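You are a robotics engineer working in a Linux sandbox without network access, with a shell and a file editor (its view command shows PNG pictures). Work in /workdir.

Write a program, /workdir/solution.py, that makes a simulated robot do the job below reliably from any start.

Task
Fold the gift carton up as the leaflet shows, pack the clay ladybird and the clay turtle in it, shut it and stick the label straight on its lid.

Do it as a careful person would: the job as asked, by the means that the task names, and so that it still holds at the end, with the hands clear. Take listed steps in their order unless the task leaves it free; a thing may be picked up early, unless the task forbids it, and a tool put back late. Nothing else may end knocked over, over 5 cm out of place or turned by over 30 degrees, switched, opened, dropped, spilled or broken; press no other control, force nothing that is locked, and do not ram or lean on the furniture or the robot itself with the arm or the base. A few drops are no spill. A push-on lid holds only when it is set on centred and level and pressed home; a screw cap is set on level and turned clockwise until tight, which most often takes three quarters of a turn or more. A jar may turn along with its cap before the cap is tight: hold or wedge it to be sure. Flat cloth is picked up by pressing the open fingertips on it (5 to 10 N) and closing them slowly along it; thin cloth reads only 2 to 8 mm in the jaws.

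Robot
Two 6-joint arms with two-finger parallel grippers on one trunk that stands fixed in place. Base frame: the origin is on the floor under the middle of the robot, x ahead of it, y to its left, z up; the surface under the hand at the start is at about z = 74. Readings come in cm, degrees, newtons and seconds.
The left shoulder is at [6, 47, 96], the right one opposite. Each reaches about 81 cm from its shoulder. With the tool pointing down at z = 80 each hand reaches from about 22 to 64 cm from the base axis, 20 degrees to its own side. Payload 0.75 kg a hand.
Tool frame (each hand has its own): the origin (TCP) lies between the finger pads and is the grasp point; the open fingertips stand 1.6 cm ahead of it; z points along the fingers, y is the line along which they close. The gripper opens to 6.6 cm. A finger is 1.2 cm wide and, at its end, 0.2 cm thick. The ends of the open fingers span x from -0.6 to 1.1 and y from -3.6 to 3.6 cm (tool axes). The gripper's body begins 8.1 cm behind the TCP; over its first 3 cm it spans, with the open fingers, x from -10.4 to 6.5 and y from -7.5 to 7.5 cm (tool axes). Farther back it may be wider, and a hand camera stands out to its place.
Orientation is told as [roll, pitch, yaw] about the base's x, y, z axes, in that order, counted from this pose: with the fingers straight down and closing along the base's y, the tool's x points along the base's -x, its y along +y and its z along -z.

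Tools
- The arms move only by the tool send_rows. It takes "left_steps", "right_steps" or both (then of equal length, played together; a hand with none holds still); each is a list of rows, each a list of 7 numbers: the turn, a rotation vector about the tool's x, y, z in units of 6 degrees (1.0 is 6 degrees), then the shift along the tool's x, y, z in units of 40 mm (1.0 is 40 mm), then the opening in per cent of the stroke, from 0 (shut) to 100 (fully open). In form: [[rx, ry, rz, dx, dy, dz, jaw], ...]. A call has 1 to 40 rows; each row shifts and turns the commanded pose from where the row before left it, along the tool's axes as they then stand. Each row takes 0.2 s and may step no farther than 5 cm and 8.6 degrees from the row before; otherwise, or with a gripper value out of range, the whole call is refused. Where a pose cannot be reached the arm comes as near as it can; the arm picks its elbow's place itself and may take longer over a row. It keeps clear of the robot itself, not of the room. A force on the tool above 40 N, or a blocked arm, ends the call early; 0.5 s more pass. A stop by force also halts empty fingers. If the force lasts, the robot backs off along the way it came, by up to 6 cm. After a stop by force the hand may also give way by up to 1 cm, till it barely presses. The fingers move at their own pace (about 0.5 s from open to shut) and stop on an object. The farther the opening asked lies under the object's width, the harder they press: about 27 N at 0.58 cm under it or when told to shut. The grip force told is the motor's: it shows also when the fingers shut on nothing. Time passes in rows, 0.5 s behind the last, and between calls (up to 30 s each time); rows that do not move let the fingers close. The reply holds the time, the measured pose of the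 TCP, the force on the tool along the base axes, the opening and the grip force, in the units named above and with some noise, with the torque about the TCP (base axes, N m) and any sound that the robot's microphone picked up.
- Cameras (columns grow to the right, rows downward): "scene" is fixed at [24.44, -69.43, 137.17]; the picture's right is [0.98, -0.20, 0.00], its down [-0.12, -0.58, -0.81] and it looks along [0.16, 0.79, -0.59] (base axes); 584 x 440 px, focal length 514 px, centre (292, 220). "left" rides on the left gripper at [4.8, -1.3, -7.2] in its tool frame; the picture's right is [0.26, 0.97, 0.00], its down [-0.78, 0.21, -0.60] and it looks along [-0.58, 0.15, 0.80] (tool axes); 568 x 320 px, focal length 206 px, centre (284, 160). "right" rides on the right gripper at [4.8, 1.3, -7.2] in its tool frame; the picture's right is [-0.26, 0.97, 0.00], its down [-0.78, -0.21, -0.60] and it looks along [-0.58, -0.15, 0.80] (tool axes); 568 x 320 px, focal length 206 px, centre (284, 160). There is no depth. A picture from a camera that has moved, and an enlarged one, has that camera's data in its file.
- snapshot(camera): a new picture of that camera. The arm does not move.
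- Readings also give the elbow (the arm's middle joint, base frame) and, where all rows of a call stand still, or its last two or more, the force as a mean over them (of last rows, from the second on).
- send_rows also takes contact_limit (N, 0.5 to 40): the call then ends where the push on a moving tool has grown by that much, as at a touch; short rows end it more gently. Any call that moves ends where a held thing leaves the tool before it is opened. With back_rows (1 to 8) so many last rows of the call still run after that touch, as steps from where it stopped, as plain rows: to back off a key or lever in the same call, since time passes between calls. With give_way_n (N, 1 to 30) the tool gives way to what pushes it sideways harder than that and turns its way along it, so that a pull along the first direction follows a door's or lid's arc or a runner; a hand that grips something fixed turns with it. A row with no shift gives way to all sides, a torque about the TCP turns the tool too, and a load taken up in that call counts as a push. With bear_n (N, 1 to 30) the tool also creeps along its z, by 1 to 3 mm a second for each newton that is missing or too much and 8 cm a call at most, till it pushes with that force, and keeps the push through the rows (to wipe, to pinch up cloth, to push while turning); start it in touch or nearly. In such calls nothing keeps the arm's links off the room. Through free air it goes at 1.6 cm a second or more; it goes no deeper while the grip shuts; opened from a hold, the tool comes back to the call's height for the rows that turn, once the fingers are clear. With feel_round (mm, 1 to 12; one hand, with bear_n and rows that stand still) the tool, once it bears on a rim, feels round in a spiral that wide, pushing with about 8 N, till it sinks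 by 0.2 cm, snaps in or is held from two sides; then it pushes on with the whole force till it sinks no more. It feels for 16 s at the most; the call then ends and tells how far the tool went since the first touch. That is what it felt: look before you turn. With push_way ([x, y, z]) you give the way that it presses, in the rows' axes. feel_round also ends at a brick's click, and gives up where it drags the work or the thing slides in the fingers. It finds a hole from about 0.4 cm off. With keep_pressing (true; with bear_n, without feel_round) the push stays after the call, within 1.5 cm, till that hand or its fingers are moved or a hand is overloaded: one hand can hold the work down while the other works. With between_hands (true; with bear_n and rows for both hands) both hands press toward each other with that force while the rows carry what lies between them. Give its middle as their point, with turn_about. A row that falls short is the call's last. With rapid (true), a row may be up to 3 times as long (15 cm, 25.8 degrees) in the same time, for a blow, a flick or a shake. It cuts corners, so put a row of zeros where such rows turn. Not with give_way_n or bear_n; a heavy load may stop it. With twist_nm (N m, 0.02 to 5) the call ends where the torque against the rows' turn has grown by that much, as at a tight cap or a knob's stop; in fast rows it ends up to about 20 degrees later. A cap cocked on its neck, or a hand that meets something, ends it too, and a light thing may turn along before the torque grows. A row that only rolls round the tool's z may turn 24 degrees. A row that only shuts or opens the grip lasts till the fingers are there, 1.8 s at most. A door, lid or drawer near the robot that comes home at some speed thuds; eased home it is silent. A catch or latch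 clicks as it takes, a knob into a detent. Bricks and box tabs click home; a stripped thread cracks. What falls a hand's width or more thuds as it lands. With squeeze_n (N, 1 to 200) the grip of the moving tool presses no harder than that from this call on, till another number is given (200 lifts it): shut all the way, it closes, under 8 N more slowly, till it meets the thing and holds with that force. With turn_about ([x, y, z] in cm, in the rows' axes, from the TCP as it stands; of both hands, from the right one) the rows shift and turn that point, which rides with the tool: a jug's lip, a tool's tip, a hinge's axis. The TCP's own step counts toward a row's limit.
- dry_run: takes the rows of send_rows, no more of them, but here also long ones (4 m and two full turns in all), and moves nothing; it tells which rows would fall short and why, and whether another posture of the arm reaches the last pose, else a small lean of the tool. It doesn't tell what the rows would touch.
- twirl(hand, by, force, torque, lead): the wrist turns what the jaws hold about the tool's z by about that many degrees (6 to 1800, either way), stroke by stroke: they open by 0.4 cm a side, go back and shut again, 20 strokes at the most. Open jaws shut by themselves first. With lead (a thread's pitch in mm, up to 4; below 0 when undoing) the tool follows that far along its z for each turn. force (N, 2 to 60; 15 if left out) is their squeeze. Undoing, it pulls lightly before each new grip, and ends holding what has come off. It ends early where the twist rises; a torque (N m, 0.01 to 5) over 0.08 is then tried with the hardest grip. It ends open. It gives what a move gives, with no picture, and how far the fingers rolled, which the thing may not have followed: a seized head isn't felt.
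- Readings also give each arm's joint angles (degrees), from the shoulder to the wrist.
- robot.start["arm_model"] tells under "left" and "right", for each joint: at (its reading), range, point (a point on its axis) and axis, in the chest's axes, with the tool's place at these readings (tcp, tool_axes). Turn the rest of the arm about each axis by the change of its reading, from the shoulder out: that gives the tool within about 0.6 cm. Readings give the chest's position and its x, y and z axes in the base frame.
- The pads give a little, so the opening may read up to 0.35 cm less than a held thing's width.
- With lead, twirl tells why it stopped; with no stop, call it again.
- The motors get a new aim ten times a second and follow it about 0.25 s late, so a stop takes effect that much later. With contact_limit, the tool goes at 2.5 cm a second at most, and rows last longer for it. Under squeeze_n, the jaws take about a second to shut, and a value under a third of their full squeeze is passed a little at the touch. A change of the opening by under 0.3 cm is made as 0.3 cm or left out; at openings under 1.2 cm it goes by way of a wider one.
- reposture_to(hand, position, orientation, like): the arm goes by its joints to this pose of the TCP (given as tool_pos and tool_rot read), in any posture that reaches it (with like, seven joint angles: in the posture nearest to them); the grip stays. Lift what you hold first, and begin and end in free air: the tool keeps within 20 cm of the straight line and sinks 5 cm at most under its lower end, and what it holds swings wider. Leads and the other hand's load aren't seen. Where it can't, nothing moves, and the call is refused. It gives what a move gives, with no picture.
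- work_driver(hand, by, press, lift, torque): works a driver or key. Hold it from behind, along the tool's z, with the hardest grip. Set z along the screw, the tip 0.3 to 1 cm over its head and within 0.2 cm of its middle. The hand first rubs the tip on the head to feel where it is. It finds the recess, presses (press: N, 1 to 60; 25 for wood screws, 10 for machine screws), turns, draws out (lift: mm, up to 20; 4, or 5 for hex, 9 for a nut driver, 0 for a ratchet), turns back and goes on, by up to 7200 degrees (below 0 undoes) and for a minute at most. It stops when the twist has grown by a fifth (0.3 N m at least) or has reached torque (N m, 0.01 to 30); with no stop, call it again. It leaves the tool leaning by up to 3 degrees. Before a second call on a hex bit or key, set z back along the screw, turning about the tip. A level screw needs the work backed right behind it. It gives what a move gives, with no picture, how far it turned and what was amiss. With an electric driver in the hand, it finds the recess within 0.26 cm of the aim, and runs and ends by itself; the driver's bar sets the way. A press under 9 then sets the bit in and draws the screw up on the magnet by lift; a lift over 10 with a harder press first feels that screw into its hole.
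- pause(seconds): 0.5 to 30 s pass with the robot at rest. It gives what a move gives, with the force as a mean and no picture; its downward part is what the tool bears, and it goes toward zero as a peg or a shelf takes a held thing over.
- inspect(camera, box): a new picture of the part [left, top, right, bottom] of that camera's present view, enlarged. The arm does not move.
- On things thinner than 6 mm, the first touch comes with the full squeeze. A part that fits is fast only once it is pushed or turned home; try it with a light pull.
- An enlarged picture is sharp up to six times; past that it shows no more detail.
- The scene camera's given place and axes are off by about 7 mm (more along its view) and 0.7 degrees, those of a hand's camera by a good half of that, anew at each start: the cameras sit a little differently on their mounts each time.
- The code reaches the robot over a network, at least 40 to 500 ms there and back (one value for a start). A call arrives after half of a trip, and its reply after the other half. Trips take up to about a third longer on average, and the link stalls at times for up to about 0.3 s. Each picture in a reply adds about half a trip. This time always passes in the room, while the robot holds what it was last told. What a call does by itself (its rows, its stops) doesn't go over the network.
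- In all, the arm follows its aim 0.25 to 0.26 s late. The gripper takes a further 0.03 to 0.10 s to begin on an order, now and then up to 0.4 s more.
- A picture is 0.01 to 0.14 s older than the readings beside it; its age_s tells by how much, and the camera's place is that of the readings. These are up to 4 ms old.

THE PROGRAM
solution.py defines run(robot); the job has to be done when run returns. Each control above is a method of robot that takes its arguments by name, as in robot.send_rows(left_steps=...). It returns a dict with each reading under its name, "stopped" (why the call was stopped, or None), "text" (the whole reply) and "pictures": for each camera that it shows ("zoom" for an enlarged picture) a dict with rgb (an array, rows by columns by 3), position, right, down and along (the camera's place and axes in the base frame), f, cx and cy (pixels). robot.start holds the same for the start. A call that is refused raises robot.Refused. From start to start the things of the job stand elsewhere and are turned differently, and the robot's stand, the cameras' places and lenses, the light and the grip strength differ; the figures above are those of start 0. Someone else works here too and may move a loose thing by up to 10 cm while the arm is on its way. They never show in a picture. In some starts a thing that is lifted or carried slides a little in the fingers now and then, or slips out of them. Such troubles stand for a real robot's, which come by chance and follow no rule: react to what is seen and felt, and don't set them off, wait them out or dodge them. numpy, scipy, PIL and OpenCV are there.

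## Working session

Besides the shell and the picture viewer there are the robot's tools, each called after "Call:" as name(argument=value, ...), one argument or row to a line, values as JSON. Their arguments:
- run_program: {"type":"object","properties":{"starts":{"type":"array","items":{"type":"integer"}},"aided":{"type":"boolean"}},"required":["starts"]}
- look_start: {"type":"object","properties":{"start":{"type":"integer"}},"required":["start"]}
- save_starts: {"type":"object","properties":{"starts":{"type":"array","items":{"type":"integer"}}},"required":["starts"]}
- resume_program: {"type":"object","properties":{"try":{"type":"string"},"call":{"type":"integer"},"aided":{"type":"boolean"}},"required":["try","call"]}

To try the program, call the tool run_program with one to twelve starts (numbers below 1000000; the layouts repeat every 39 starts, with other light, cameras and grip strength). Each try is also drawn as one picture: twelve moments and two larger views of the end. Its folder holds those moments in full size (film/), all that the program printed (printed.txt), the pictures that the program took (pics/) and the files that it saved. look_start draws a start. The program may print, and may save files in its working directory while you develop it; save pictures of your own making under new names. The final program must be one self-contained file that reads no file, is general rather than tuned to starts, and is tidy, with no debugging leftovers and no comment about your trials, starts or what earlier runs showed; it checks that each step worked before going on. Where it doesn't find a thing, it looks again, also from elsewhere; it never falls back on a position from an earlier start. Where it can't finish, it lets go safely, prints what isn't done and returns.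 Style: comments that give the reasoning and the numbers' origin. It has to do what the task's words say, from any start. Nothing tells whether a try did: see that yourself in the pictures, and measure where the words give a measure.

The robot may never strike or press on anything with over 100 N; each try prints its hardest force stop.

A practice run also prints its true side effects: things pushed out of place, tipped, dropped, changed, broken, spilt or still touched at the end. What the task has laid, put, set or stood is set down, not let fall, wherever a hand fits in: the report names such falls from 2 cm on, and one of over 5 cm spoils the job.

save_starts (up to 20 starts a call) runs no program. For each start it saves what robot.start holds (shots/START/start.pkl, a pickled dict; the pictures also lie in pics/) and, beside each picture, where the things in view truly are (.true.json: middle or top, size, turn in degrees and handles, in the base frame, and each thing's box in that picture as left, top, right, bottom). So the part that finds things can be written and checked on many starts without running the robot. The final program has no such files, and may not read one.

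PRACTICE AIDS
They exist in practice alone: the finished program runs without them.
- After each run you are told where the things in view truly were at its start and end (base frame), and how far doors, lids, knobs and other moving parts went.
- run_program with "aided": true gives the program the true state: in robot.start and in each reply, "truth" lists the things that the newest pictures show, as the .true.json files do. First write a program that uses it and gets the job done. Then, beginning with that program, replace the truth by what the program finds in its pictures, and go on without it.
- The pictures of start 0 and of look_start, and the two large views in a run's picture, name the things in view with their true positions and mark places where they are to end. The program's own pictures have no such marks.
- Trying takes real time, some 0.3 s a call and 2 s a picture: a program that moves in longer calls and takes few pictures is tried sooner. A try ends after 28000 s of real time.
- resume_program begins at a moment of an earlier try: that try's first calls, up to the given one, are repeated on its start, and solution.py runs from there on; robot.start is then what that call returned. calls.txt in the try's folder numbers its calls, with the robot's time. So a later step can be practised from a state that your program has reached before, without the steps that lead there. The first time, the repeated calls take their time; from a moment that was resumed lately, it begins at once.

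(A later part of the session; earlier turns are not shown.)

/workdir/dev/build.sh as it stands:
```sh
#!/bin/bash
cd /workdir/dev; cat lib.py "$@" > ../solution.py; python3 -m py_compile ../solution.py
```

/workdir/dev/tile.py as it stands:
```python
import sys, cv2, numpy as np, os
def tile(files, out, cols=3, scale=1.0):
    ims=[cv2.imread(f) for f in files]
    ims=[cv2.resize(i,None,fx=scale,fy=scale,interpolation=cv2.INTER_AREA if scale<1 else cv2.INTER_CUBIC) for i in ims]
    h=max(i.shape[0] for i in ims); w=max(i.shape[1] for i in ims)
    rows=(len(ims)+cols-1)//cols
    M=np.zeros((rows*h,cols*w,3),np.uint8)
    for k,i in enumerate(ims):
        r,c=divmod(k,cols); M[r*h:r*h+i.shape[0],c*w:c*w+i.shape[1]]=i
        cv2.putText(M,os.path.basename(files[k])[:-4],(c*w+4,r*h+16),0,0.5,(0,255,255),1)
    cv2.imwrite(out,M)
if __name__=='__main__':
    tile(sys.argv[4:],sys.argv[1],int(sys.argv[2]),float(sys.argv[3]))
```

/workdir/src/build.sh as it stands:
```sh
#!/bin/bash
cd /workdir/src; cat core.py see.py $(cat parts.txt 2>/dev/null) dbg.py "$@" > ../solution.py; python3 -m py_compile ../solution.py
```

```bash
cd /workdir/src; cat geo.py dry.py; tail -6 x14.py; cat x8.py; tail -12 x11.py; cat ../dev/last.sh
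```

```text
# offline clearance checker
from env import *
from scipy.spatial import ConvexHull
import itertools
def box(x,y,z): return np.array(list(itertools.product(x,y,z)),float)
def parts(hand,gap):
    P={}
    for s,n in ((1,'f+'),(-1,'f-')):
        g=gap/2
        P[n]=np.array([(x,s*(g+y),1.6) for x in(-.2,.8) for y in(0,.2)]+[(x,s*(g+y),-4.4) for x in(-2.6,2.9) for y in(.3,2.5)]+[(x,s*(g+y),-8.1) for x in(-2.6,2.9) for y in(.3,2.7)])
    P['rail']=box((-2.6,2.6),(-7.5,7.5),(-8.1,-10))
    yc=-1.3*SIDE[hand]
    P['cam']=box((2.6,6.5),(yc-1,yc+1),(-7.2,-9.2))
    P['d405']=np.r_[box((-10.4,),(-2.1,2.1),(-9.5,)),box((-11,),(-2.1,2.1),(-12,)),box((-2,),(-2.1,2.1),(-11,-14)),box((-6.3,),(-2.1,2.1),(-11,-14))]
    P['wrist']=box((-3,3),(-3,3),(-10,-22))
    return P
def cloud(V,step=.5):
    h=ConvexHull(V); out=[V]
    for s in h.simplices:
        for a,b in ((0,1),(1,2),(0,2)):
            n=int(np.linalg.norm(V[s[a]]-V[s[b]])/step)+2; out.append(np.linspace(V[s[a]],V[s[b]],n))
    return np.concatenate(out)
def sd(V,pts):
    e=ConvexHull(V).equations; return (pts@e[:,:3].T+e[:,3]).max(1).min()
def panel_cloud(name,step=.4):
    c=PANELS[name].corners; out=[np.linspace(a,b,int(np.linalg.norm(a-b)/step)+2) for a,b in zip(c,np.roll(c,-1,0))]
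    g=[(x,y,.15) for x in np.arange(c[:,0].min(),c[:,0].max(),.7) for y in np.arange(c[:,1].min(),c[:,1].max(),.7) if cv2.pointPolygonTest(c[:,:2].astype(np.float32),(x,y),False)>0]
    return np.concatenate(out+[np.array(g).reshape(-1,3)])
PC={n:panel_cloud(n) for n in PANELS}
START=pickle.load(open('/workdir/shots/3/start.pkl','rb')); ARMS={h:Arm(h,START) for h in HANDS}
def world(hand,pose):
    W={n:(V-TIP)@pose.R.T+pose.p for n,V in parts(hand,pose.gap).items()}
    a=ARMS[hand]; q=a.joints_for(pose); up=rot_z(q[0])@rot_y(q[1]); fo=up@rot_y(q[2]); el=a.shoulder+up@UPPER_ARM
    W['fore']=box((-2.5,2.5),(-3,3),(0,30))@fo.T+el
    return W
def room(C0):
    return {'stand':box((0,18),(-70,70),(74,83.3)),'feeder':box((C0[0]+9.2,C0[0]+21),(C0[1]-38,C0[1]-26),(74,82.1)),'label':box((C0[0]+6.7,C0[0]+10),(C0[1]-34.5,C0[1]-29.5),(82,82.2))}
def check(poses,K,C0=None,lim=1.0):
    W={h:world(h,p) for h,p in poses.items()}; out=[]
    env=room(C0 if C0 is not None else (K.frame.x,K.frame.y))
    pcs={n:K.frame.point(PC[n]@K.place(n)[0].T+K.place(n)[1]) for n in PANELS}
    for h,w in W.items():
        if not ARMS[h].reaches(poses[h]): out.append('%s UNREACH %s'%(h[0],np.round(ARMS[h].joints_for(poses[h]))))
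        for n,V in w.items():
            d=V[:,2].min()-BOARD
            if d<lim and n[0]!='f': out.append('%s.%s/board %.1f'%(h[0],n,d))
            cl=cloud(V)
            for m,U in env.items():
                d=min(sd(U,cl),sd(V,cloud(U,1.)))
                if d<lim: out.append('%s.%s/%s %.1f'%(h[0],n,m,d))
            for m,pc in pcs.items():
                d=sd(V,pc)-.15
                if d<(lim if n[:2] not in('f+','f-') else .3): out.append('%s.%s/%s %.1f'%(h[0],n,m,d))
            if h=='left' and 'right' in W:
                for m,U in W['right'].items():
                    if np.linalg.norm(U.mean(0)-V.mean(0))<30:
                        d=min(sd(U,cl),sd(V,cloud(U)))
                        if d<lim+.5: out.append('l.%s/r.%s %.1f'%(n,m,d))
    return out
def draw(poses,K,C0=None,text='',S=9,size=380):
    ims=[]; F=K.frame
    for A in (np.array([[0,-1,0],[-1,0,0]]),np.array([[0,-1,0],[0,0,-1]]),np.array([[1,0,0],[0,0,-1]])):
        top=A[1,2]==0; im=np.full((size if top else 260,size,3),255,np.uint8)
        pr=lambda P:np.round(F.local(P)@A.T*S+(size/2,size/2+30 if top else 245)).astype(np.int32)
        for m,U in room(C0 if C0 is not None else (F.x,F.y)).items(): cv2.polylines(im,[cv2.convexHull(pr(U))],True,(170,170,170))
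        for n,p in PANELS.items():
            R,t=K.place(n); cv2.polylines(im,[pr(F.point(p.corners@R.T+t))],True,(160,60,230),1,cv2.LINE_AA)
        for h,p in poses.items():
            for V in world(h,p).values(): cv2.polylines(im,[cv2.convexHull(pr(V))],True,(200,60,0) if h=='left' else (0,130,0),1,cv2.LINE_AA)
        ims.append(im)
    im=np.vstack(ims); cv2.putText(im,text,(3,14),0,.5,(0,0,0)); im[:,-1]=0; return im
def show(items,C0=None):
    for t,p,K in items: print(t,check(p,K,C0))
    cv2.imwrite('/workdir/dev/v.png',np.hstack([draw(p,K,C0,t) for t,p,K in items[:4]]))
import sys; sys.path.insert(0,'/workdir/src')
import geo,env,traceback
from geo import *
G=dict(env.__dict__); ST={'K':None}; OX,OFF=map(float,sys.argv[2].split(',')); SHOW=[int(a) for a in sys.argv[3:]]; SH=[]
class Fake:
    start={'text':''}
def fake_resume(robot,run,n):
    L=[d for d in readlog('/workdir/runs/'+run) if d['n']<=n]; H,F=resume(Fake(),run,n); H.reply=L[-1]
    for d in L: DBG.truth.update({t['name'].replace('gift carton ',''):t for t in d.get('truth',[])})
    DBG.now=DBG.truth; K=true_carton(); ST['C0']=[33.5,0]
    for a in H.arms.values(): g=a.goal; a.errors=np.zeros(18); a.joints=a.joints_for(g.shifted((OX,OFF,0) if g.p[2]<95 else (0,0,0)))
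    K.frame=Frame(K.frame.x+OX,K.frame.y+OFF,K.frame.yaw); ST['C0']=[33.5+OX,OFF]
    ST['K']=K; ST['n']=0; return H,K.frame
def report(items,H):
    ST['n']+=1; worst={}
    for poses,K in items:
        for h,p in poses.items():
            ARMS[h].joints=H.arms[h].joints.copy(); ARMS[h].joints[4]=-1 if getattr(p,'c',H.arms[h].joints[4]<0) else 1
            q=ARMS[h].joints_for(p)
            if h in ST and abs(q-ST[h]).max()>80: worst[h+'J']='%s JUMP %s'%(h[0],np.round(q))
            ST[h]=q
        if os.environ.get('Q') and (poses,K)==items[-1]: worst['q']=' '.join(str(np.round(ST[h]).astype(int).tolist()) for h in poses)
        for s in check(poses,K,ST['C0'],.7):
            k,_,v=s.rpartition(' ')
            if 'UNREACH' in s:
                if not getattr(poses['left' if s[0]=='l' else 'right'],'free',0): worst[s[:9]]=s
            elif (k not in worst or float(v)<float(worst[k].split()[-1])) and not('.f' in k[:3] and k[3] in '+-' and ('/floor' in k or (float(v)>-.25 and k.split('/')[1] in PANELS))): worst[k]=s
    if ST['n'] in SHOW: SH.append((str(ST['n']),*items[-1]))
    if worst: print(ST['n'],'L'+'<'.join(str(f.lineno) for f in traceback.extract_stack()[::-1] if f.filename==sys.argv[1]),', '.join(worst.values()))
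def setp(H,poses):
    for h,p in poses.items(): a=H.arms[h]; a.joints=a.joints_for(p); a.gap=p.gap; a.push=p.push
def move(H,paths,speed=8,**o):
    paths={h:p if isinstance(p,list) else [p] for h,p in paths.items()}; items=[]
    for i in range(max(map(len,paths.values()))):
        a={h:H.goal(h) for h in HANDS}; b=dict(a); b.update({h:p[min(i,len(p)-1)] for h,p in paths.items()})
        K0=ST['K']; K1=next((p.k for p in b.values() if hasattr(p,'k')),K0)
        n=int(max(np.linalg.norm(a[h].p-b[h].p)/3+np.linalg.norm(turn_of(a[h].R.T@b[h].R))/25 for h in HANDS))+1
        for t in np.arange(1,n+1)/n: items.append(({h:a[h].towards(b[h],t) for h in HANDS},Carton(Frame(*(K0.frame.numbers*(1-t)+t*K1.frame.numbers)),{k:K0.angles[k]*(1-t)+t*K1.angles[k] for k in PANELS})))
        ST['K']=K1; setp(H,b)
    report(items,H); return True
def turn_joints(H,E,gaps,speed=0,**o):
    items=[]
    for t in np.linspace(0,1,9)[1:]:
        d={h:H.goal(h) for h in HANDS}
        for h in E: a=H.arms[h]; q=a.joints+t*(E[h]-a.joints); d[h]=a.pose_at(q,a.gap+t*(gaps[h]-a.gap)); d[h].c=q[4]<0; d[h].free=t<1
        items.append((d,ST['K']))
    for h in E: a=H.arms[h]; a.joints=E[h]; a.gap=gaps[h]; a.push=np.zeros(3)
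    report(items,H); return True
Arm.learn=lambda *a:None; Hands.move=move; Hands.turn_joints=turn_joints; Hands.pose=Hands.goal
for m in ('look','call','settle'): setattr(Hands,m,lambda *a,**k:None)
Hands.jaws=lambda H,h,g,*a:(setattr(H.arms[h],'gap',g),.3)[1]
Dbg.note=lambda s,h,*a:setattr(s,'hands',h); Dbg.state=Dbg.log=Dbg.zoom=lambda *a:None
def tc(H=None): return ST['K']
def assume(k): ST['K']=k
G.update(resume=fake_resume,true_carton=tc,assume=assume)
exec(compile(open('/workdir/src/'+sys.argv[1]).read(),sys.argv[1],'exec'),G); G['run'](None)
if SH: cv2.imwrite('/workdir/dev/v.png',np.hstack([draw(p,K,ST['C0'],t) for t,p,K in SH[:4]]))
    return K
def run(robot):
    H,F=resume(robot,'031_start3',153); K=Carton(F,DBG.extra['angles']); assume(K); DBG.hide='lbe lfe llw'.split()
    H.move({'right':H.goal('right').shifted((0,0,8))}); let_go(H,'left')
    close_side(H,K,'right'); K=true_carton(H); mark(H,'right side'); DBG.hide='rbe rfe llw riw row rwt'.split()
    if H.clicks or robot is None: close_side(H,K,'left'); K=true_carton(H); mark(H,'left side')
def grip(K,hand,wall,gap=0,out=0,psi=36,cam=1,push=(0,0,0),r=4.3):
    s=SIDE[hand]; d=PANELS[wall].out; u=K.place(wall)[0]@d
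    b=cos(psi)*vec(0,s,0)+sin(psi)*u
    return tag(K.frame.pose(K.spot(wall,d[0]*(4.9+r),s*6.5)+out*b,tool(b,cam=cam*u),gap,push),K)
def run(robot):
    H,F=resume(robot,'008_start3',24); K=Carton(F)
    hp=(1.5,1); A=H.arms['left']; P=F.point((*hp,0)); far=np.linalg.norm((P-A.shoulder)[:2])
    Rh=aim(A.heading_to(P),np.interp(far,(40,62),(8,28)),-90)
    R=aim(72,60,90); G=6.6; dn=(0,0,-1)
    def edge(a,push,out=0,down=0,t=0,X=7.8):
        k=K.folded({'right back ear':a}); return finger(F,k.spot('right back ear',X,-12.6-out,0.03),R,G,dn,(0,push*cos(a)+t*sin(a),-push*sin(a)-down+t*cos(a)))
    H.swing({'right':edge(0,0,1).shifted(8*UP),'left':F.pose((*hp,5),Rh)},cocked=['right'])
    H.move({'right':edge(0,0,1).shifted(1.5*UP),'left':F.pose((*hp,1.5),Rh)}); DBG.state('pre'); H.settle(*HANDS); DBG.log(H.arms['right'].bias)
    H.move({'left':[F.pose((*hp,.4),Rh),F.pose((*hp,.4),Rh,0,(0,0,-24))]},speed=3)
    H.look('right'); H.look('scene'); DBG.state('held')
    push=7
    H.move({'right':[edge(0,0,.6,0),edge(0,0,0,1),edge(0,push,0,2)],'left':[H.goal('left')]*2+[F.pose((*hp,.4),Rh,0,(0,-3,-24))]},speed=2); DBG.state('touch')
    for a in (20,40):
        H.move({'right':[edge(a-10,push,t=min(a-10,20)*.1),edge(a,push,t=2)]},speed=2); DBG.state('a%d'%a,'right')
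        if H.lag('right')[1]>1.: return
    H.move({'right':[edge(35,2),edge(30,0,.8)],'left':F.pose((*hp,.4),Rh,0,(0,0,-24))},speed=3)
    K=K.folded({'right back ear':20}); assume(K)
    H.move({'right':[edge(10,0,.8),edge(0,0,.6,1),edge(0,1,-1,0,X=8.5)]},speed=3); DBG.state('under','right')
    Rg=F.R.T@grip(K.folded({'back':62}),'right','back').R; R0=aim(72,62,90)
    def root(a,Y=-7.3,t=0,push=0,X=9.8):
        k=K.folded({'back':a}); part=np.interp(a,(15,62),(0,1))
        return tag(finger(F,k.spot('back',X,Y,0.05-a*.003),R0@rot_vec(part*turn_of(R0.T@Rg)),G,(sin(a),0,-cos(a)),(-t*sin(a),push,t*cos(a))),k)
    H.move({'right':[root(0,-8.9,X=9.5),root(0,push=8)],'left':[H.goal('left'),F.pose((*hp,.4),Rh,0,(0,-4,-24))]},speed=3); DBG.state('wedged','right')
    for AA in ((5,10,15,20),(30,40),(50,62)):
        H.move({'right':[root(a,np.interp(a,(20,62),(-7.3,-6.5)),min(a,20)*.2,8*max(0,1-a/20),np.interp(a,(20,62),(9.8,9.2))) for a in AA],'left':F.pose((*hp,.4),Rh,0,(0,0,-24))},speed=3); DBG.state('w%d'%AA[-1],'right')
    K=K.folded({'back':62,'right back ear':0})
    H.move({'right':grip(K,'right','back')},speed=2,hold=2); DBG.state('gripped','right'); H.look('right')
    H.move({'left':H.goal('left').shifted((0,0,8))}); H.swing({'left':F.pose((0,20,22),aim(-60,50,0),6.6)},cocked=['left']); mark(H,'gripped')
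    def st(back,front,tilt,lift,yaw,X=39): return Carton(Frame(X,F.y,yaw,tilt,lift),{'back':back,'front':front})
    H.move({'right':[grip(k,'right','back') for k in (st(62,0,0,0,0,F.x),st(40,0,-15,4,0,F.x),st(34,0,0,7,0,F.x),st(34,0,8,7,-22))]},speed=4); DBG.state('lifted','right')
    now=[34,0,8,7,-22]; K=st(*now); o=dict(cam=-1,psi=34,r=4.6)
    H.swing({'left':grip(K,'left','front',6.6,8,**o)},cocked=['left']); H.settle('left'); H.look('left')
    H.move({'left':grip(K,'left','front',6.6,0,**o)},speed=5); H.look('left'); H.look('scene')
    H.move({'left':grip(K,'left','front',0,0,**o)},speed=2,hold=2); DBG.state('both'); mark(H,'both')
    def to(*new):
        S=np.linspace(now,new,7)[1:]; now[:]=new
        H.move({'left':[grip(st(*s),'left','front',**o) for s in S],'right':[grip(st(*s),'right','back') for s in S]},speed=4); DBG.state(str(new))
    to(34,80,0,7,-15); to(34,150,-4,7,-5); H.call('pause',seconds=10); true_carton(H); DBG.frame=F
    to(34,75,-4,7,-5); to(90,72,15,3,0); to(150,68,55,2,0); H.call('pause',seconds=10); true_carton(H); DBG.frame=F
    to(88,88,0,2,0); to(88,88,0,0,0); K=st(*now)
    H.move({'left':[grip(K,'left','front',5,x,**o) for x in (0,8)]},speed=4); true_carton(H); DBG.state('free'); mark(H,'walls')
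def let_go(H,hand):
    g=H.goal(hand); H.move({hand:[g.shifted(0*UP),g.shifted(8*UP-3*g.R[:,2])]})
def run(robot):
    H,F=resume(robot,'025_start3',79); K=Carton(F,{'back':80,'front':80}); assume(K)
    def st(back,lift,X): return Carton(Frame(X,F.y,0,0,lift),{'back':back,'front':80})
    H.move({'right':[grip(k,'right','back') for k in (st(72,2,F.x),st(72,2,F.x-5.5),st(80,0,F.x-5.5))]},speed=5); K=st(80,0,F.x-5.5)
    H.move({'right':[grip(K,'right','back',4),grip(K,'right','back',4,4),grip(K,'right','back',4,5).shifted(7*UP)]})
    K=true_carton(H); hold(H,K,'right',2); K=true_carton(H)
    for w in ('front','back'): K=ear(H,K,'left',w)
    let_go(H,'right'); H.swing({'right':rest_pose('right')}); hold(H,K,'left',-1); K=true_carton(H); mark(H,'left ears')
    for w in ('back','front'): K=ear(H,K,'right',w)
    K=true_carton(H); F=K.frame; DBG.state('ears'); mark(H,'ears')
#!/bin/bash
# last.sh cols scale : log and montage of the newest run
cd /workdir; R=$(ls -d runs/* | tail -1); echo $R $(date +%T); sed -E "s/ [a-z]+=-?1\b//g" $R/log.txt | cut -c1-260 | tail -${3:-70}; tail -5 $R/printed.txt; ls $R/my/*.png >/dev/null 2>&1 && python3 dev/tile.py dev/v.png ${1:-3} ${2:-0.8} $R/my/*.png
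```

```bash
cd /workdir/src; time Q=1 python3 dry.py x14.py 0,0 2>&1 | cut -c1-250
```

```text
1 L59 l.rail/left front ear 0.1, [-57, 38, 97, -18, 20, 138] [40, 9, 132, -83, -41, 47]
2 L24<59 l.rail/left front ear 0.1, [-56, 17, 105, -12, 34, 133] [40, 9, 132, -83, -41, 47]
3 L33<60 [-56, 17, 105, -12, 34, 133] [30, -10, 115, 11, -14, -15]
4 L33<60 [-58, 26, 97, 24, 49, -74] [25, 16, 141, 105, 43, -78]
5 L34<60 [-58, 32, 99, 28, 41, -79] [25, 16, 141, 105, 43, -78], l.d405/tuck 0.6
6 L36<60 l.f-/left back ear -0.3, l.d405/tuck 0.6, [-49, 38, 85, 1, 57, -51] [25, 29, 140, 116, 47, -93]
7 L37<60 l.d405/tuck 0.7, [-49, 38, 85, 1, 57, -51] [32, 30, 136, 121, 45, -90], r.f-/right inner -0.3
8 L38<60 l.d405/tuck 0.6, r.f-/right inner -0.5, l.f-/left front ear -0.5, [-66, 33, 108, 61, 40, -116] [33, 28, 137, 121, 44, -90]
9 L39<60 l.f-/left front ear -0.5, l.d405/tuck 0.7, [-66, 33, 108, 61, 40, -116] [56, 16, 121, 93, 8, -43]
10 L40<60 l.f-/left front ear -0.5, l.d405/tuck 0.7, [-66, 33, 108, 61, 40, -116] [36, 2, 138, 92, 27, -54]
11 L45<60 l.f-/left front ear -0.5, l.d405/tuck 0.7, [-66, 33, 108, 61, 40, -116] [46, 8, 126, 9, 25, -144]
12 L46<60 l.f-/left front ear -0.5, l.d405/tuck 0.7, r.f-/right inner -0.3, [-66, 33, 108, 61, 40, -116] [60, 30, 97, -8, 36, -116]
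13 L47<60 l.f-/left front ear -0.5, l.rail/r.rail 0.5, l.d405/tuck 0.7, [-66, 33, 108, 61, 40, -116] [61, 37, 95, -14, 39, -110], r.cam/right wing 0.7
14 L50<60 [-66, 33, 108, 61, 40, -116] [62, 40, 90, -16, 45, -108], l.f-/left front ear -0.5, l.rail/r.rail 0.7, l.d405/tuck 0.7, r.f+/right outer -0.6, r.f+/right rim -0.5, r.f-/right front ear -0.5, r.f-/right inner -0.6
15 L52<60 l.f-/left front ear -0.5, l.rail/r.rail 0.7, l.d405/tuck 0.7, [-66, 33, 108, 61, 40, -116] [64, 30, 90, -14, 55, -109]
16 L54<60 l.f-/left front ear -0.5, l.d405/tuck 0.7, r.d405/tuck 0.3, r.rail/tuck 0.5, [-66, 33, 108, 61, 40, -116] [63, 30, 89, -14, 55, 160]
17 L54<60 l.f-/left front ear -0.5, [-66, 33, 108, 61, 40, -116] [63, 32, 90, -15, 52, 161]
18 L54<60 l.f-/left front ear -0.5, [-66, 33, 108, 61, 40, -116] [63, 30, 89, -14, 56, 159]
19 L55<60 l.f-/left front ear -0.5, l.d405/tuck 0.7, [-66, 25, 107, 51, 45, -103] [59, 17, 100, -13, 57, 155]
20 L33<61 [-16, 14, 146, -100, 47, 81] [68, 31, 96, -48, 48, 98]
21 L34<61 r.d405/tuck 0.7, [-16, 14, 146, -100, 47, 81] [68, 38, 97, -54, 43, 107]
22 L36<61 r.f+/right rim -0.4, r.f+/right inner -0.4, r.f-/right outer -0.5, r.f-/right rim -0.5, r.d405/tuck -1.2, [-16, 28, 145, -111, 50, 97] [61, 38, 88, -26, 46, 77]
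23 L37<61 r.f+/right rim -0.3, r.f+/right inner -0.4, r.f-/right outer -0.5, r.f-/right rim -0.5, r.d405/tuck -1.2, [-24, 29, 142, -117, 48, 95] [61, 38, 88, -26, 46, 77], l.f+/left inner -0.3
24 L38<61 r.f+/right rim -0.3, r.f+/right inner -0.4, r.f-/right outer -0.5, r.f-/right rim -0.5, r.d405/tuck 0.7, [-25, 26, 143, -118, 47, 94] [68, 38, 97, -56, 44, 109]
25 L39<61 r.f+/right rim -0.3, r.f+/right inner -0.4, r.f-/right outer -0.5, r.f-/right rim -0.5, r.d405/tuck 0.7, [-52, 11, 129, -109, 10, 61] [68, 38, 97, -56, 44, 109]
26 L40<61 r.f+/right rim -0.3, r.f+/right inner -0.4, r.f-/right outer -0.5, r.f-/right rim -0.5, r.d405/tuck 0.7, [-28, -2, 144, -89, 32, 57] [68, 38, 97, -56, 44, 109]
27 L45<61 r.f+/right rim -0.3, r.f+/right inner -0.4, r.f-/right outer -0.5, r.f-/right rim -0.5, r.d405/tuck 0.7, [-40, 3, 133, -14, 23, 153] [68, 38, 97, -56, 44, 109]
28 L46<61 r.f+/right rim -0.3, r.f+/right inner -0.4, r.f-/right outer -0.5, r.f-/right rim -0.5, r.d405/tuck 0.7, l.f+/left inner -0.3, [-57, 24, 107, 8, 31, 117] [68, 38, 97, -56, 44, 109]
29 L47<61 l.rail/r.rail 0.5, l.cam/left wing 0.6, r.f+/right rim -0.3, r.f+/right inner -0.4, r.f-/right outer -0.5, r.f-/right rim -0.5, r.d405/tuck 0.7, [-58, 31, 105, 16, 33, 109] [68, 38, 97, -56, 44, 109]
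30 L50<61 [-60, 34, 101, 18, 40, 107] [68, 38, 97, -56, 44, 109], l.f+/left front ear -0.5, l.f+/left inner -0.6, l.f-/left outer -0.6, l.f-/left rim -0.5, l.rail/r.rail 0.7, r.f+/right rim -0.3, r.f+/right inner -0.4, r.f-/right outer -0.5, r.f-/rig
31 L52<61 l.rail/r.rail 0.7, r.f+/right rim -0.3, r.f+/right inner -0.4, r.f-/right outer -0.5, r.f-/right rim -0.5, r.d405/tuck 0.7, [-62, 23, 101, 15, 50, 109] [68, 38, 97, -56, 44, 109]
32 L54<61 r.f+/right rim -0.3, r.f+/right inner -0.4, r.f-/right outer -0.5, r.f-/right rim -0.5, r.d405/tuck 0.7, l.d405/tuck 0.3, l.rail/tuck 0.6, [-60, 24, 101, 15, 50, -160] [68, 38, 97, -56, 44, 109]
33 L54<61 r.f+/right rim -0.3, r.f+/right inner -0.4, r.f-/right outer -0.5, r.f-/right rim -0.5, [-60, 26, 102, 16, 47, -161] [68, 38, 97, -56, 44, 109]
34 L54<61 r.f+/right rim -0.3, r.f+/right inner -0.4, r.f-/right outer -0.5, r.f-/right rim -0.5, [-60, 23, 100, 15, 51, -160] [68, 38, 97, -56, 44, 109]
35 L55<61 r.f+/right rim -0.3, r.f+/right inner -0.4, r.f-/right outer -0.5, r.f-/right rim -0.5, r.d405/tuck 0.7, [-56, 10, 110, 13, 54, -154] [68, 31, 96, -48, 48, 98]
real	0m10.719s
user	0m10.734s
sys	0m0.104s
```

```bash
cd /workdir/src; ./build.sh x14.py && echo ok
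```

```text
ok
```

Call:
resume_program(
  try="031_start3",
  call=153,
  aided=true,
)

```text
start 3: the program ran to its end; ended at 418 s after 37 calls; force stops 0; side effects: none; picture: runs/041_start3/film.png
truly, at the start (base frame, cm): gift carton middle [33.5, 0.1, 74.7], turned -90.0 degrees; clay ladybird middle [50.1, 21.9, 75.5], turned -81.0 degrees; gift carton inside top [33.9, 0.1, 74.9], turned -90.0 degrees; clay turtle middle [49.0, 34.8, 75.5], turned -90.0 degrees; label middle [43.9, -32.0, 82.1], turned -90.0 degrees; gift carton right outer wall middle [33.4, -11.2, 74.7], turned to 0.0 degrees (shut 90.0, open 0.0); gift carton right wall top middle [33.4, -14.5, 74.7], turned to -0.0 degrees (shut 90.0, open 0.0); gift carton right inner wall middle [33.4, -17.7, 74.7], turned to -0.0 degrees (shut 90.0, open 0.0); gift carton right front ear middle [25.7, -10.0, 74.7], turned to -0.0 degrees (shut 90.0, open 0.0); gift carton right back ear middle [41.1, -10.1, 74.7], turned to 0.0 degrees (shut 90.0, open 0.0); gift carton front wall middle [25.7, 0.1, 74.7], turned to 0.0 degrees (shut 90.0, open 0.0); gift carton back wall middle [41.4, 0.0, 74.7], turned to -0.0 degrees (shut 90.0, open 0.0); blue craft board middle [41.0, 0.0, 74.3], turned -90.0 degrees; gift carton left inner wall middle [33.6, 17.8, 74.7], turned to -0.0 degrees (shut 90.0, open 0.0); gift carton right lid wing middle [49.0, -9.3, 74.7], turned to 0.0 degrees (shut 90.0, open 0.0); gift carton left wall top middle [33.5, 14.6, 74.7], turned to -0.0 degrees (shut 90.0, open 0.0)
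truly, at the end (base frame, cm): gift carton middle [33.3, 2.3, 74.7], turned -89.0 degrees; clay ladybird middle [50.1, 21.9, 75.5], turned -81.0 degrees; clay turtle middle [49.0, 34.8, 75.5], turned -90.0 degrees; label middle [43.9, -31.9, 82.1], turned -90.0 degrees; gift carton left lid wing middle [40.1, 11.8, 85.2], turned to 0.3 degrees (shut 90.0, open 0.0); gift carton left back ear middle [36.5, 10.4, 77.9], turned to 90.7 degrees (shut 90.0, open 0.0); gift carton lid middle [40.3, 2.5, 85.2], turned to 0.9 degrees (shut 90.0, open 0.0); gift carton right inner wall middle [33.5, -7.2, 80.9], turned to 69.6 degrees (shut 90.0, open 0.0); gift carton left outer wall middle [33.1, 13.6, 74.8], turned to 0.7 degrees (shut 90.0, open 0.0); gift carton right wall top middle [33.6, -9.9, 79.6], turned to 39.5 degrees (shut 90.0, open 0.0); gift carton right lid wing middle [40.4, -6.9, 85.2], turned to 0.7 degrees (shut 90.0, open 0.0); gift carton back wall middle [38.8, 2.4, 77.7], turned to 78.5 degrees (shut 90.0, open 0.0); gift carton left wall top middle [33.0, 16.9, 74.8], turned to 0.0 degrees (shut 90.0, open 0.0); gift carton tuck flap middle [41.6, 2.5, 92.4], turned to 0.0 degrees (shut 90.0, open 0.0); gift carton front wall middle [27.8, 2.2, 77.6], turned to 77.4 degrees (shut 90.0, open 0.0); gift carton right front ear middle [30.0, -5.8, 77.9], turned to 88.0 degrees (shut 90.0, open 0.0)
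truly, parts that move: gift carton right outer wall turns from 90 (shut) to 0 (open) degrees: 0 at the start, -4.6 to 90.4 on the way, 48.9 at the end; gift carton right wall top turns from 90 (shut) to 0 (open) degrees: -0 at the start, -0 to 75.2 on the way, 39.5 at the end; gift carton right inner wall turns from 90 (shut) to 0 (open) degrees: -0 at the start, -0 to 119 on the way, 69.6 at the end; gift carton right front ear turns from 90 (shut) to 0 (open) degrees: -0 at the start, -1.4 to 168.3 on the way, 88 at the end; gift carton right back ear turns from 90 (shut) to 0 (open) degrees: 0 at the start, 0 to 172 on the way, 90 at the end; gift carton front wall turns from 90 (shut) to 0 (open) degrees: 0 at the start, 0 to 136.2 on the way, 77.4 at the end; gift carton back wall turns from 90 (shut) to 0 (open) degrees: -0 at the start, -0 to 135.1 on the way, 78.5 at the end; gift carton left inner wall turns from 90 (shut) to 0 (open) degrees: -0 at the start, -0 to -0 on the way, -0 at the end
```

```bash
cd /workdir; dev/last.sh 3 0.7
```

```text
runs/041_start3 13:14:05
160 held l[2.72 7.63 3.31] lag[-0.17 0.10 -0.22] F[-2 4 5] g0.18 | bw=72 fw=77 C-0.1,-0.3,0.1 y-1 t0
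162 tilted l[4.18 7.93 4.12] lag[0.04 0.03 0.09] F[-6 8 1] g0.18 r[-2.20 -21.32 2.29] lag[0.13 -0.05 0.10] F[-4 -3 5] g4.07 | bw=71 C0.6,-0.1,1.9 y1 t19
164 down l[1.81 8.26 2.63] lag[-0.15 0.36 -0.17] F[7 -5 19] g0.18 r[-2.38 -17.66 3.20] lag[-0.02 -0.10 -0.09] F[4 2 -10] g4.07 | bw=87 fw=77 riw=3 row=7 rwt=4 C0.4,0.1,0.3 y3 t1
165 raised r[-2.43 -7.02 11.41] lag[0.04 -0.19 0.01] F[-4 -7 3] g4.07 | bw=87 low=2 rfe=98 riw=5 row=85 rwt=6 C0.3,0.1,0.4 y3 t2
166 free r[-2.44 -18.84 13.21] lag[-0.03 -0.15 -0.10] F[1 -0 -6] g4.07 | bw=87 fw=77 C0.3,0.2,0.3 y3 t1
168 MARK up
169 over r[-0.66 -6.23 6.04] lag[-0.01 0.16 0.26] F[-5 -8 2] g6.33 | rbe=101 rfe=98 riw=13 row=88 rwt=75 C0.2,0.3,0.2 y3 t0
170 !! ['stopped in row 9 (right hand): the held thing left the tool; the commanded pose is now the measured one']
173 near r[-0.21 -7.67 1.91] lag[0.30 0.14 0.65] F[4 7 -3] g1.33 | fw=77 rbe=89 rfe=90 riw=108 row=90 rwt=67 C0.2,0.3,0.2 y3 t0
174 MARK near
175 sq200 23.1 r[-0.27 -7.78 1.86] lag[0.25 0.02 0.60] F[1 2 0] g0.93 | bw=88 rbe=90 rfe=90 riw=115 row=90 rwt=65 C0.2,0.3,0.1 y3 t0
176 sq6 7.3 r[-0.28 -7.78 1.87] lag[0.23 0.03 0.61] F[0 -1 -0] g0.96 | bw=88 rbe=90 rfe=90 riw=117 row=90 rwt=63 C0.2,0.3,0.1 y3 t0
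177 sq3 3.4 r[-0.28 -7.77 1.86] lag[0.24 0.03 0.60] F[3 6 0] g1.04 | bw=88 rbe=90 rfe=90 riw=117 row=90 rwt=62 C0.1,0.3,0.1 y3 t0
178 drag r[-0.21 -7.79 1.20] lag[0.30 0.02 0.44] F[-4 -11 6] g1.00 | bw=88 rbe=90 rfe=90 riw=119 row=90 rwt=61 C0.1,0.3,0.1 y3 t0
179 sq1 2.4 r[-0.24 -7.81 1.14] lag[0.27 -0.01 0.38] F[-4 -9 6] g0.96 | bw=88 rbe=90 rfe=90 riw=119 row=90 rwt=61 C0.1,0.3,0.1 y3 t0
180 opened r[-0.54 -7.73 0.97] lag[-0.03 0.08 0.21] F[-3 -9 3] g3.00 | fw=77 rbe=90 rfe=89 riw=111 row=90 rwt=57 C0.1,0.3,0.1 y3 t0
181 out r[-2.44 -7.78 8.67] lag[-0.13 0.02 0.11] F[1 0 -6] g2.96 | bw=88 rfe=87 riw=70 row=52 rwt=40 C0.1,0.3,0.2 y3 t0
184 pressed r[-1.57 -8.05 6.25] lag[-0.07 -0.25 -0.05] F[2 0 23] g0.00 | rbe=90 rfe=87 riw=78 row=49 rwt=40 C0.0,0.3,0.1 y3 t0
186 done l[2.05 7.97 8.86] lag[0.05 0.07 0.01] F[0 -0 -7] g3.00 r[-1.68 -13.78 14.07] lag[-0.11 0.02 0.07] F[5 10 -4] g0.00 | bw=78 riw=70 rwt=40 C-0.2,0.0,0.1 y0 t0
190 MARK right side
```

```bash
cd /workdir; for r in 036 037 040; do echo == $r; sed -E "s/ [a-z]+=-?1\b//g" runs/${r}_start3/log.txt | cut -c1-200 | tail -22; done
```

```text
== 036
204 alone r[-0.52 -8.35 1.89] lag[-0.02 -0.20 0.08] F[4 9 -0] g0.85 | bw=88 fw=81 rbe=90 rfe=90 riw=109 row=90 rwt=71 C-0.1,-0.3,0.4 y1 t1
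207 clasped l[-5.06 2.15 2.56] lag[0.20 -0.14 0.14] F[-2 4 3] g0.18 | bw=87 fw=81 rbe=90 rfe=90 riw=109 row=90 rwt=71 C0.1,-0.4,0.6 y-0 t0
208 front in l[-4.58 2.19 2.72] lag[0.12 -0.11 0.28] F[-6 6 4] g0.22 r[-0.44 -8.48 2.07] lag[0.07 -0.33 0.26] F[3 5 -6] g0.85 | bw=87 fw=91 rbe=90 rfe=90 riw=108 row=90 rwt=72 C0.2,-0.4,0.6 y-0 t1
210 MARK in
211 loose r[-0.51 -8.44 1.99] lag[-0.01 -0.14 0.19] F[-4 -10 3] g1.15 | bw=81 fw=90 rbe=90 rfe=90 riw=108 row=90 rwt=71 C0.2,-0.4,0.4 y-0 t3
212 high r[-0.41 -8.47 3.82] lag[0.10 -0.17 0.32] F[-1 -2 1] g0.89 | bw=81 fw=91 rbe=90 rfe=90 riw=109 row=90 rwt=71 C0.4,-0.4,0.6 y-0 t3
213 push10 r[-0.56 -8.49 3.73] lag[-0.06 -0.19 0.23] F[3 3 2] g0.89 | bw=81 fw=91 rbe=90 rfe=90 riw=109 row=90 rwt=71 C0.3,-0.4,0.5 y-0 t3
214 push20 r[-1.08 -8.63 3.33] lag[-0.57 -0.34 -0.17] F[1 -2 9] g0.85 | bw=81 fw=91 rbe=90 rfe=90 riw=109 row=90 rwt=71 C-0.0,-0.5,0.4 y-2 t2
215 push28 r[-1.18 -8.63 3.28] lag[-0.68 -0.34 -0.22] F[5 4 16] g0.85 | bw=81 fw=91 rbe=90 rfe=90 riw=109 row=90 rwt=71 C-0.0,-0.5,0.4 y-2 t2
216 lean r[-1.22 -8.65 3.27] lag[-0.72 -0.36 -0.23] F[5 11 3] g1.00 | bw=80 fw=91 rbe=90 rfe=90 riw=110 row=90 rwt=70 C-0.1,-0.6,0.4 y-2 t2
217 open r[-0.53 -8.36 3.60] lag[-0.03 -0.06 0.10] F[-5 -9 2] g3.00 | bw=81 fw=91 rbe=90 rfe=90 riw=104 row=90 rwt=75 C0.2,-0.4,0.4 y-1 t2
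== 037
219 free r[-1.60 -8.24 9.68] lag[-0.10 0.04 0.18] F[1 2 -8] g3.00 | fw=91 rbe=90 rfe=90 riw=104 row=90 rwt=75 C0.2,-0.4,0.1 y-0 t0
224 on r[0.14 -8.26 6.43] lag[0.14 -0.06 -0.07] F[2 2 4] g0.00 | bw=81 fw=91 rbe=90 rfe=90 riw=104 row=90 rwt=75 C0.2,-0.4,0.1 y-0 t0
225 push6 r[0.11 -8.29 6.21] lag[0.11 -0.09 -0.09] F[3 4 11] g0.00 | bw=81 fw=91 rbe=90 rfe=89 riw=102 row=90 rwt=77 C0.2,-0.4,0.1 y-0 t0
226 push12 r[0.11 -8.29 6.18] lag[0.11 -0.09 -0.12] F[3 5 17] g0.00 | bw=81 fw=89 rbe=90 rfe=89 riw=99 row=90 rwt=80 C0.2,-0.4,0.1 y-0 t0
227 !! ['heard: click']
227 push18 r[0.12 -8.36 6.15] lag[0.12 -0.16 -0.15] F[2 -1 21] g0.00 | bw=81 fw=89 rbe=90 rfe=89 riw=97 row=90 rwt=82 C0.2,-0.4,0.2 y-1 t1
228 push24 r[0.08 -8.49 6.10] lag[0.09 -0.29 -0.20] F[-1 -4 27] g0.00 | bw=82 fw=89 rbe=90 rfe=89 riw=94 row=89 rwt=86 C0.2,-0.5,0.4 y-1 t2
229 !! ['stopped in row 2 (right hand): the force on the tool passed its limit at 42 N (the readings are from after the stop); the commanded pose is now the measured one']
== 040
194 near r[-0.22 -7.24 2.41] lag[0.29 -0.23 0.41] F[-7 -16 6] g3.29 | bw=88 fw=81 rbe=98 rfe=95 riw=68 row=90 rwt=82 C-0.0,-0.2,0.2 y1 t0
195 near r[0.16 -7.74 1.71] lag[0.65 -0.32 0.79] F[-8 -23 13] g2.41 | bw=87 fw=81 rbe=94 rfe=92 riw=82 row=90 rwt=83 C-0.0,-0.2,0.2 y1 t0
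196 !! ['stopped in row 1 (right hand): the held thing left the tool; the commanded pose is now the measured one']
199 !! ["left hand out of reach, approached as far as the arm can: row 1 (row 1: the arm would meet the robot's body; short by 0.5 cm and 1.0 degrees)"]
```

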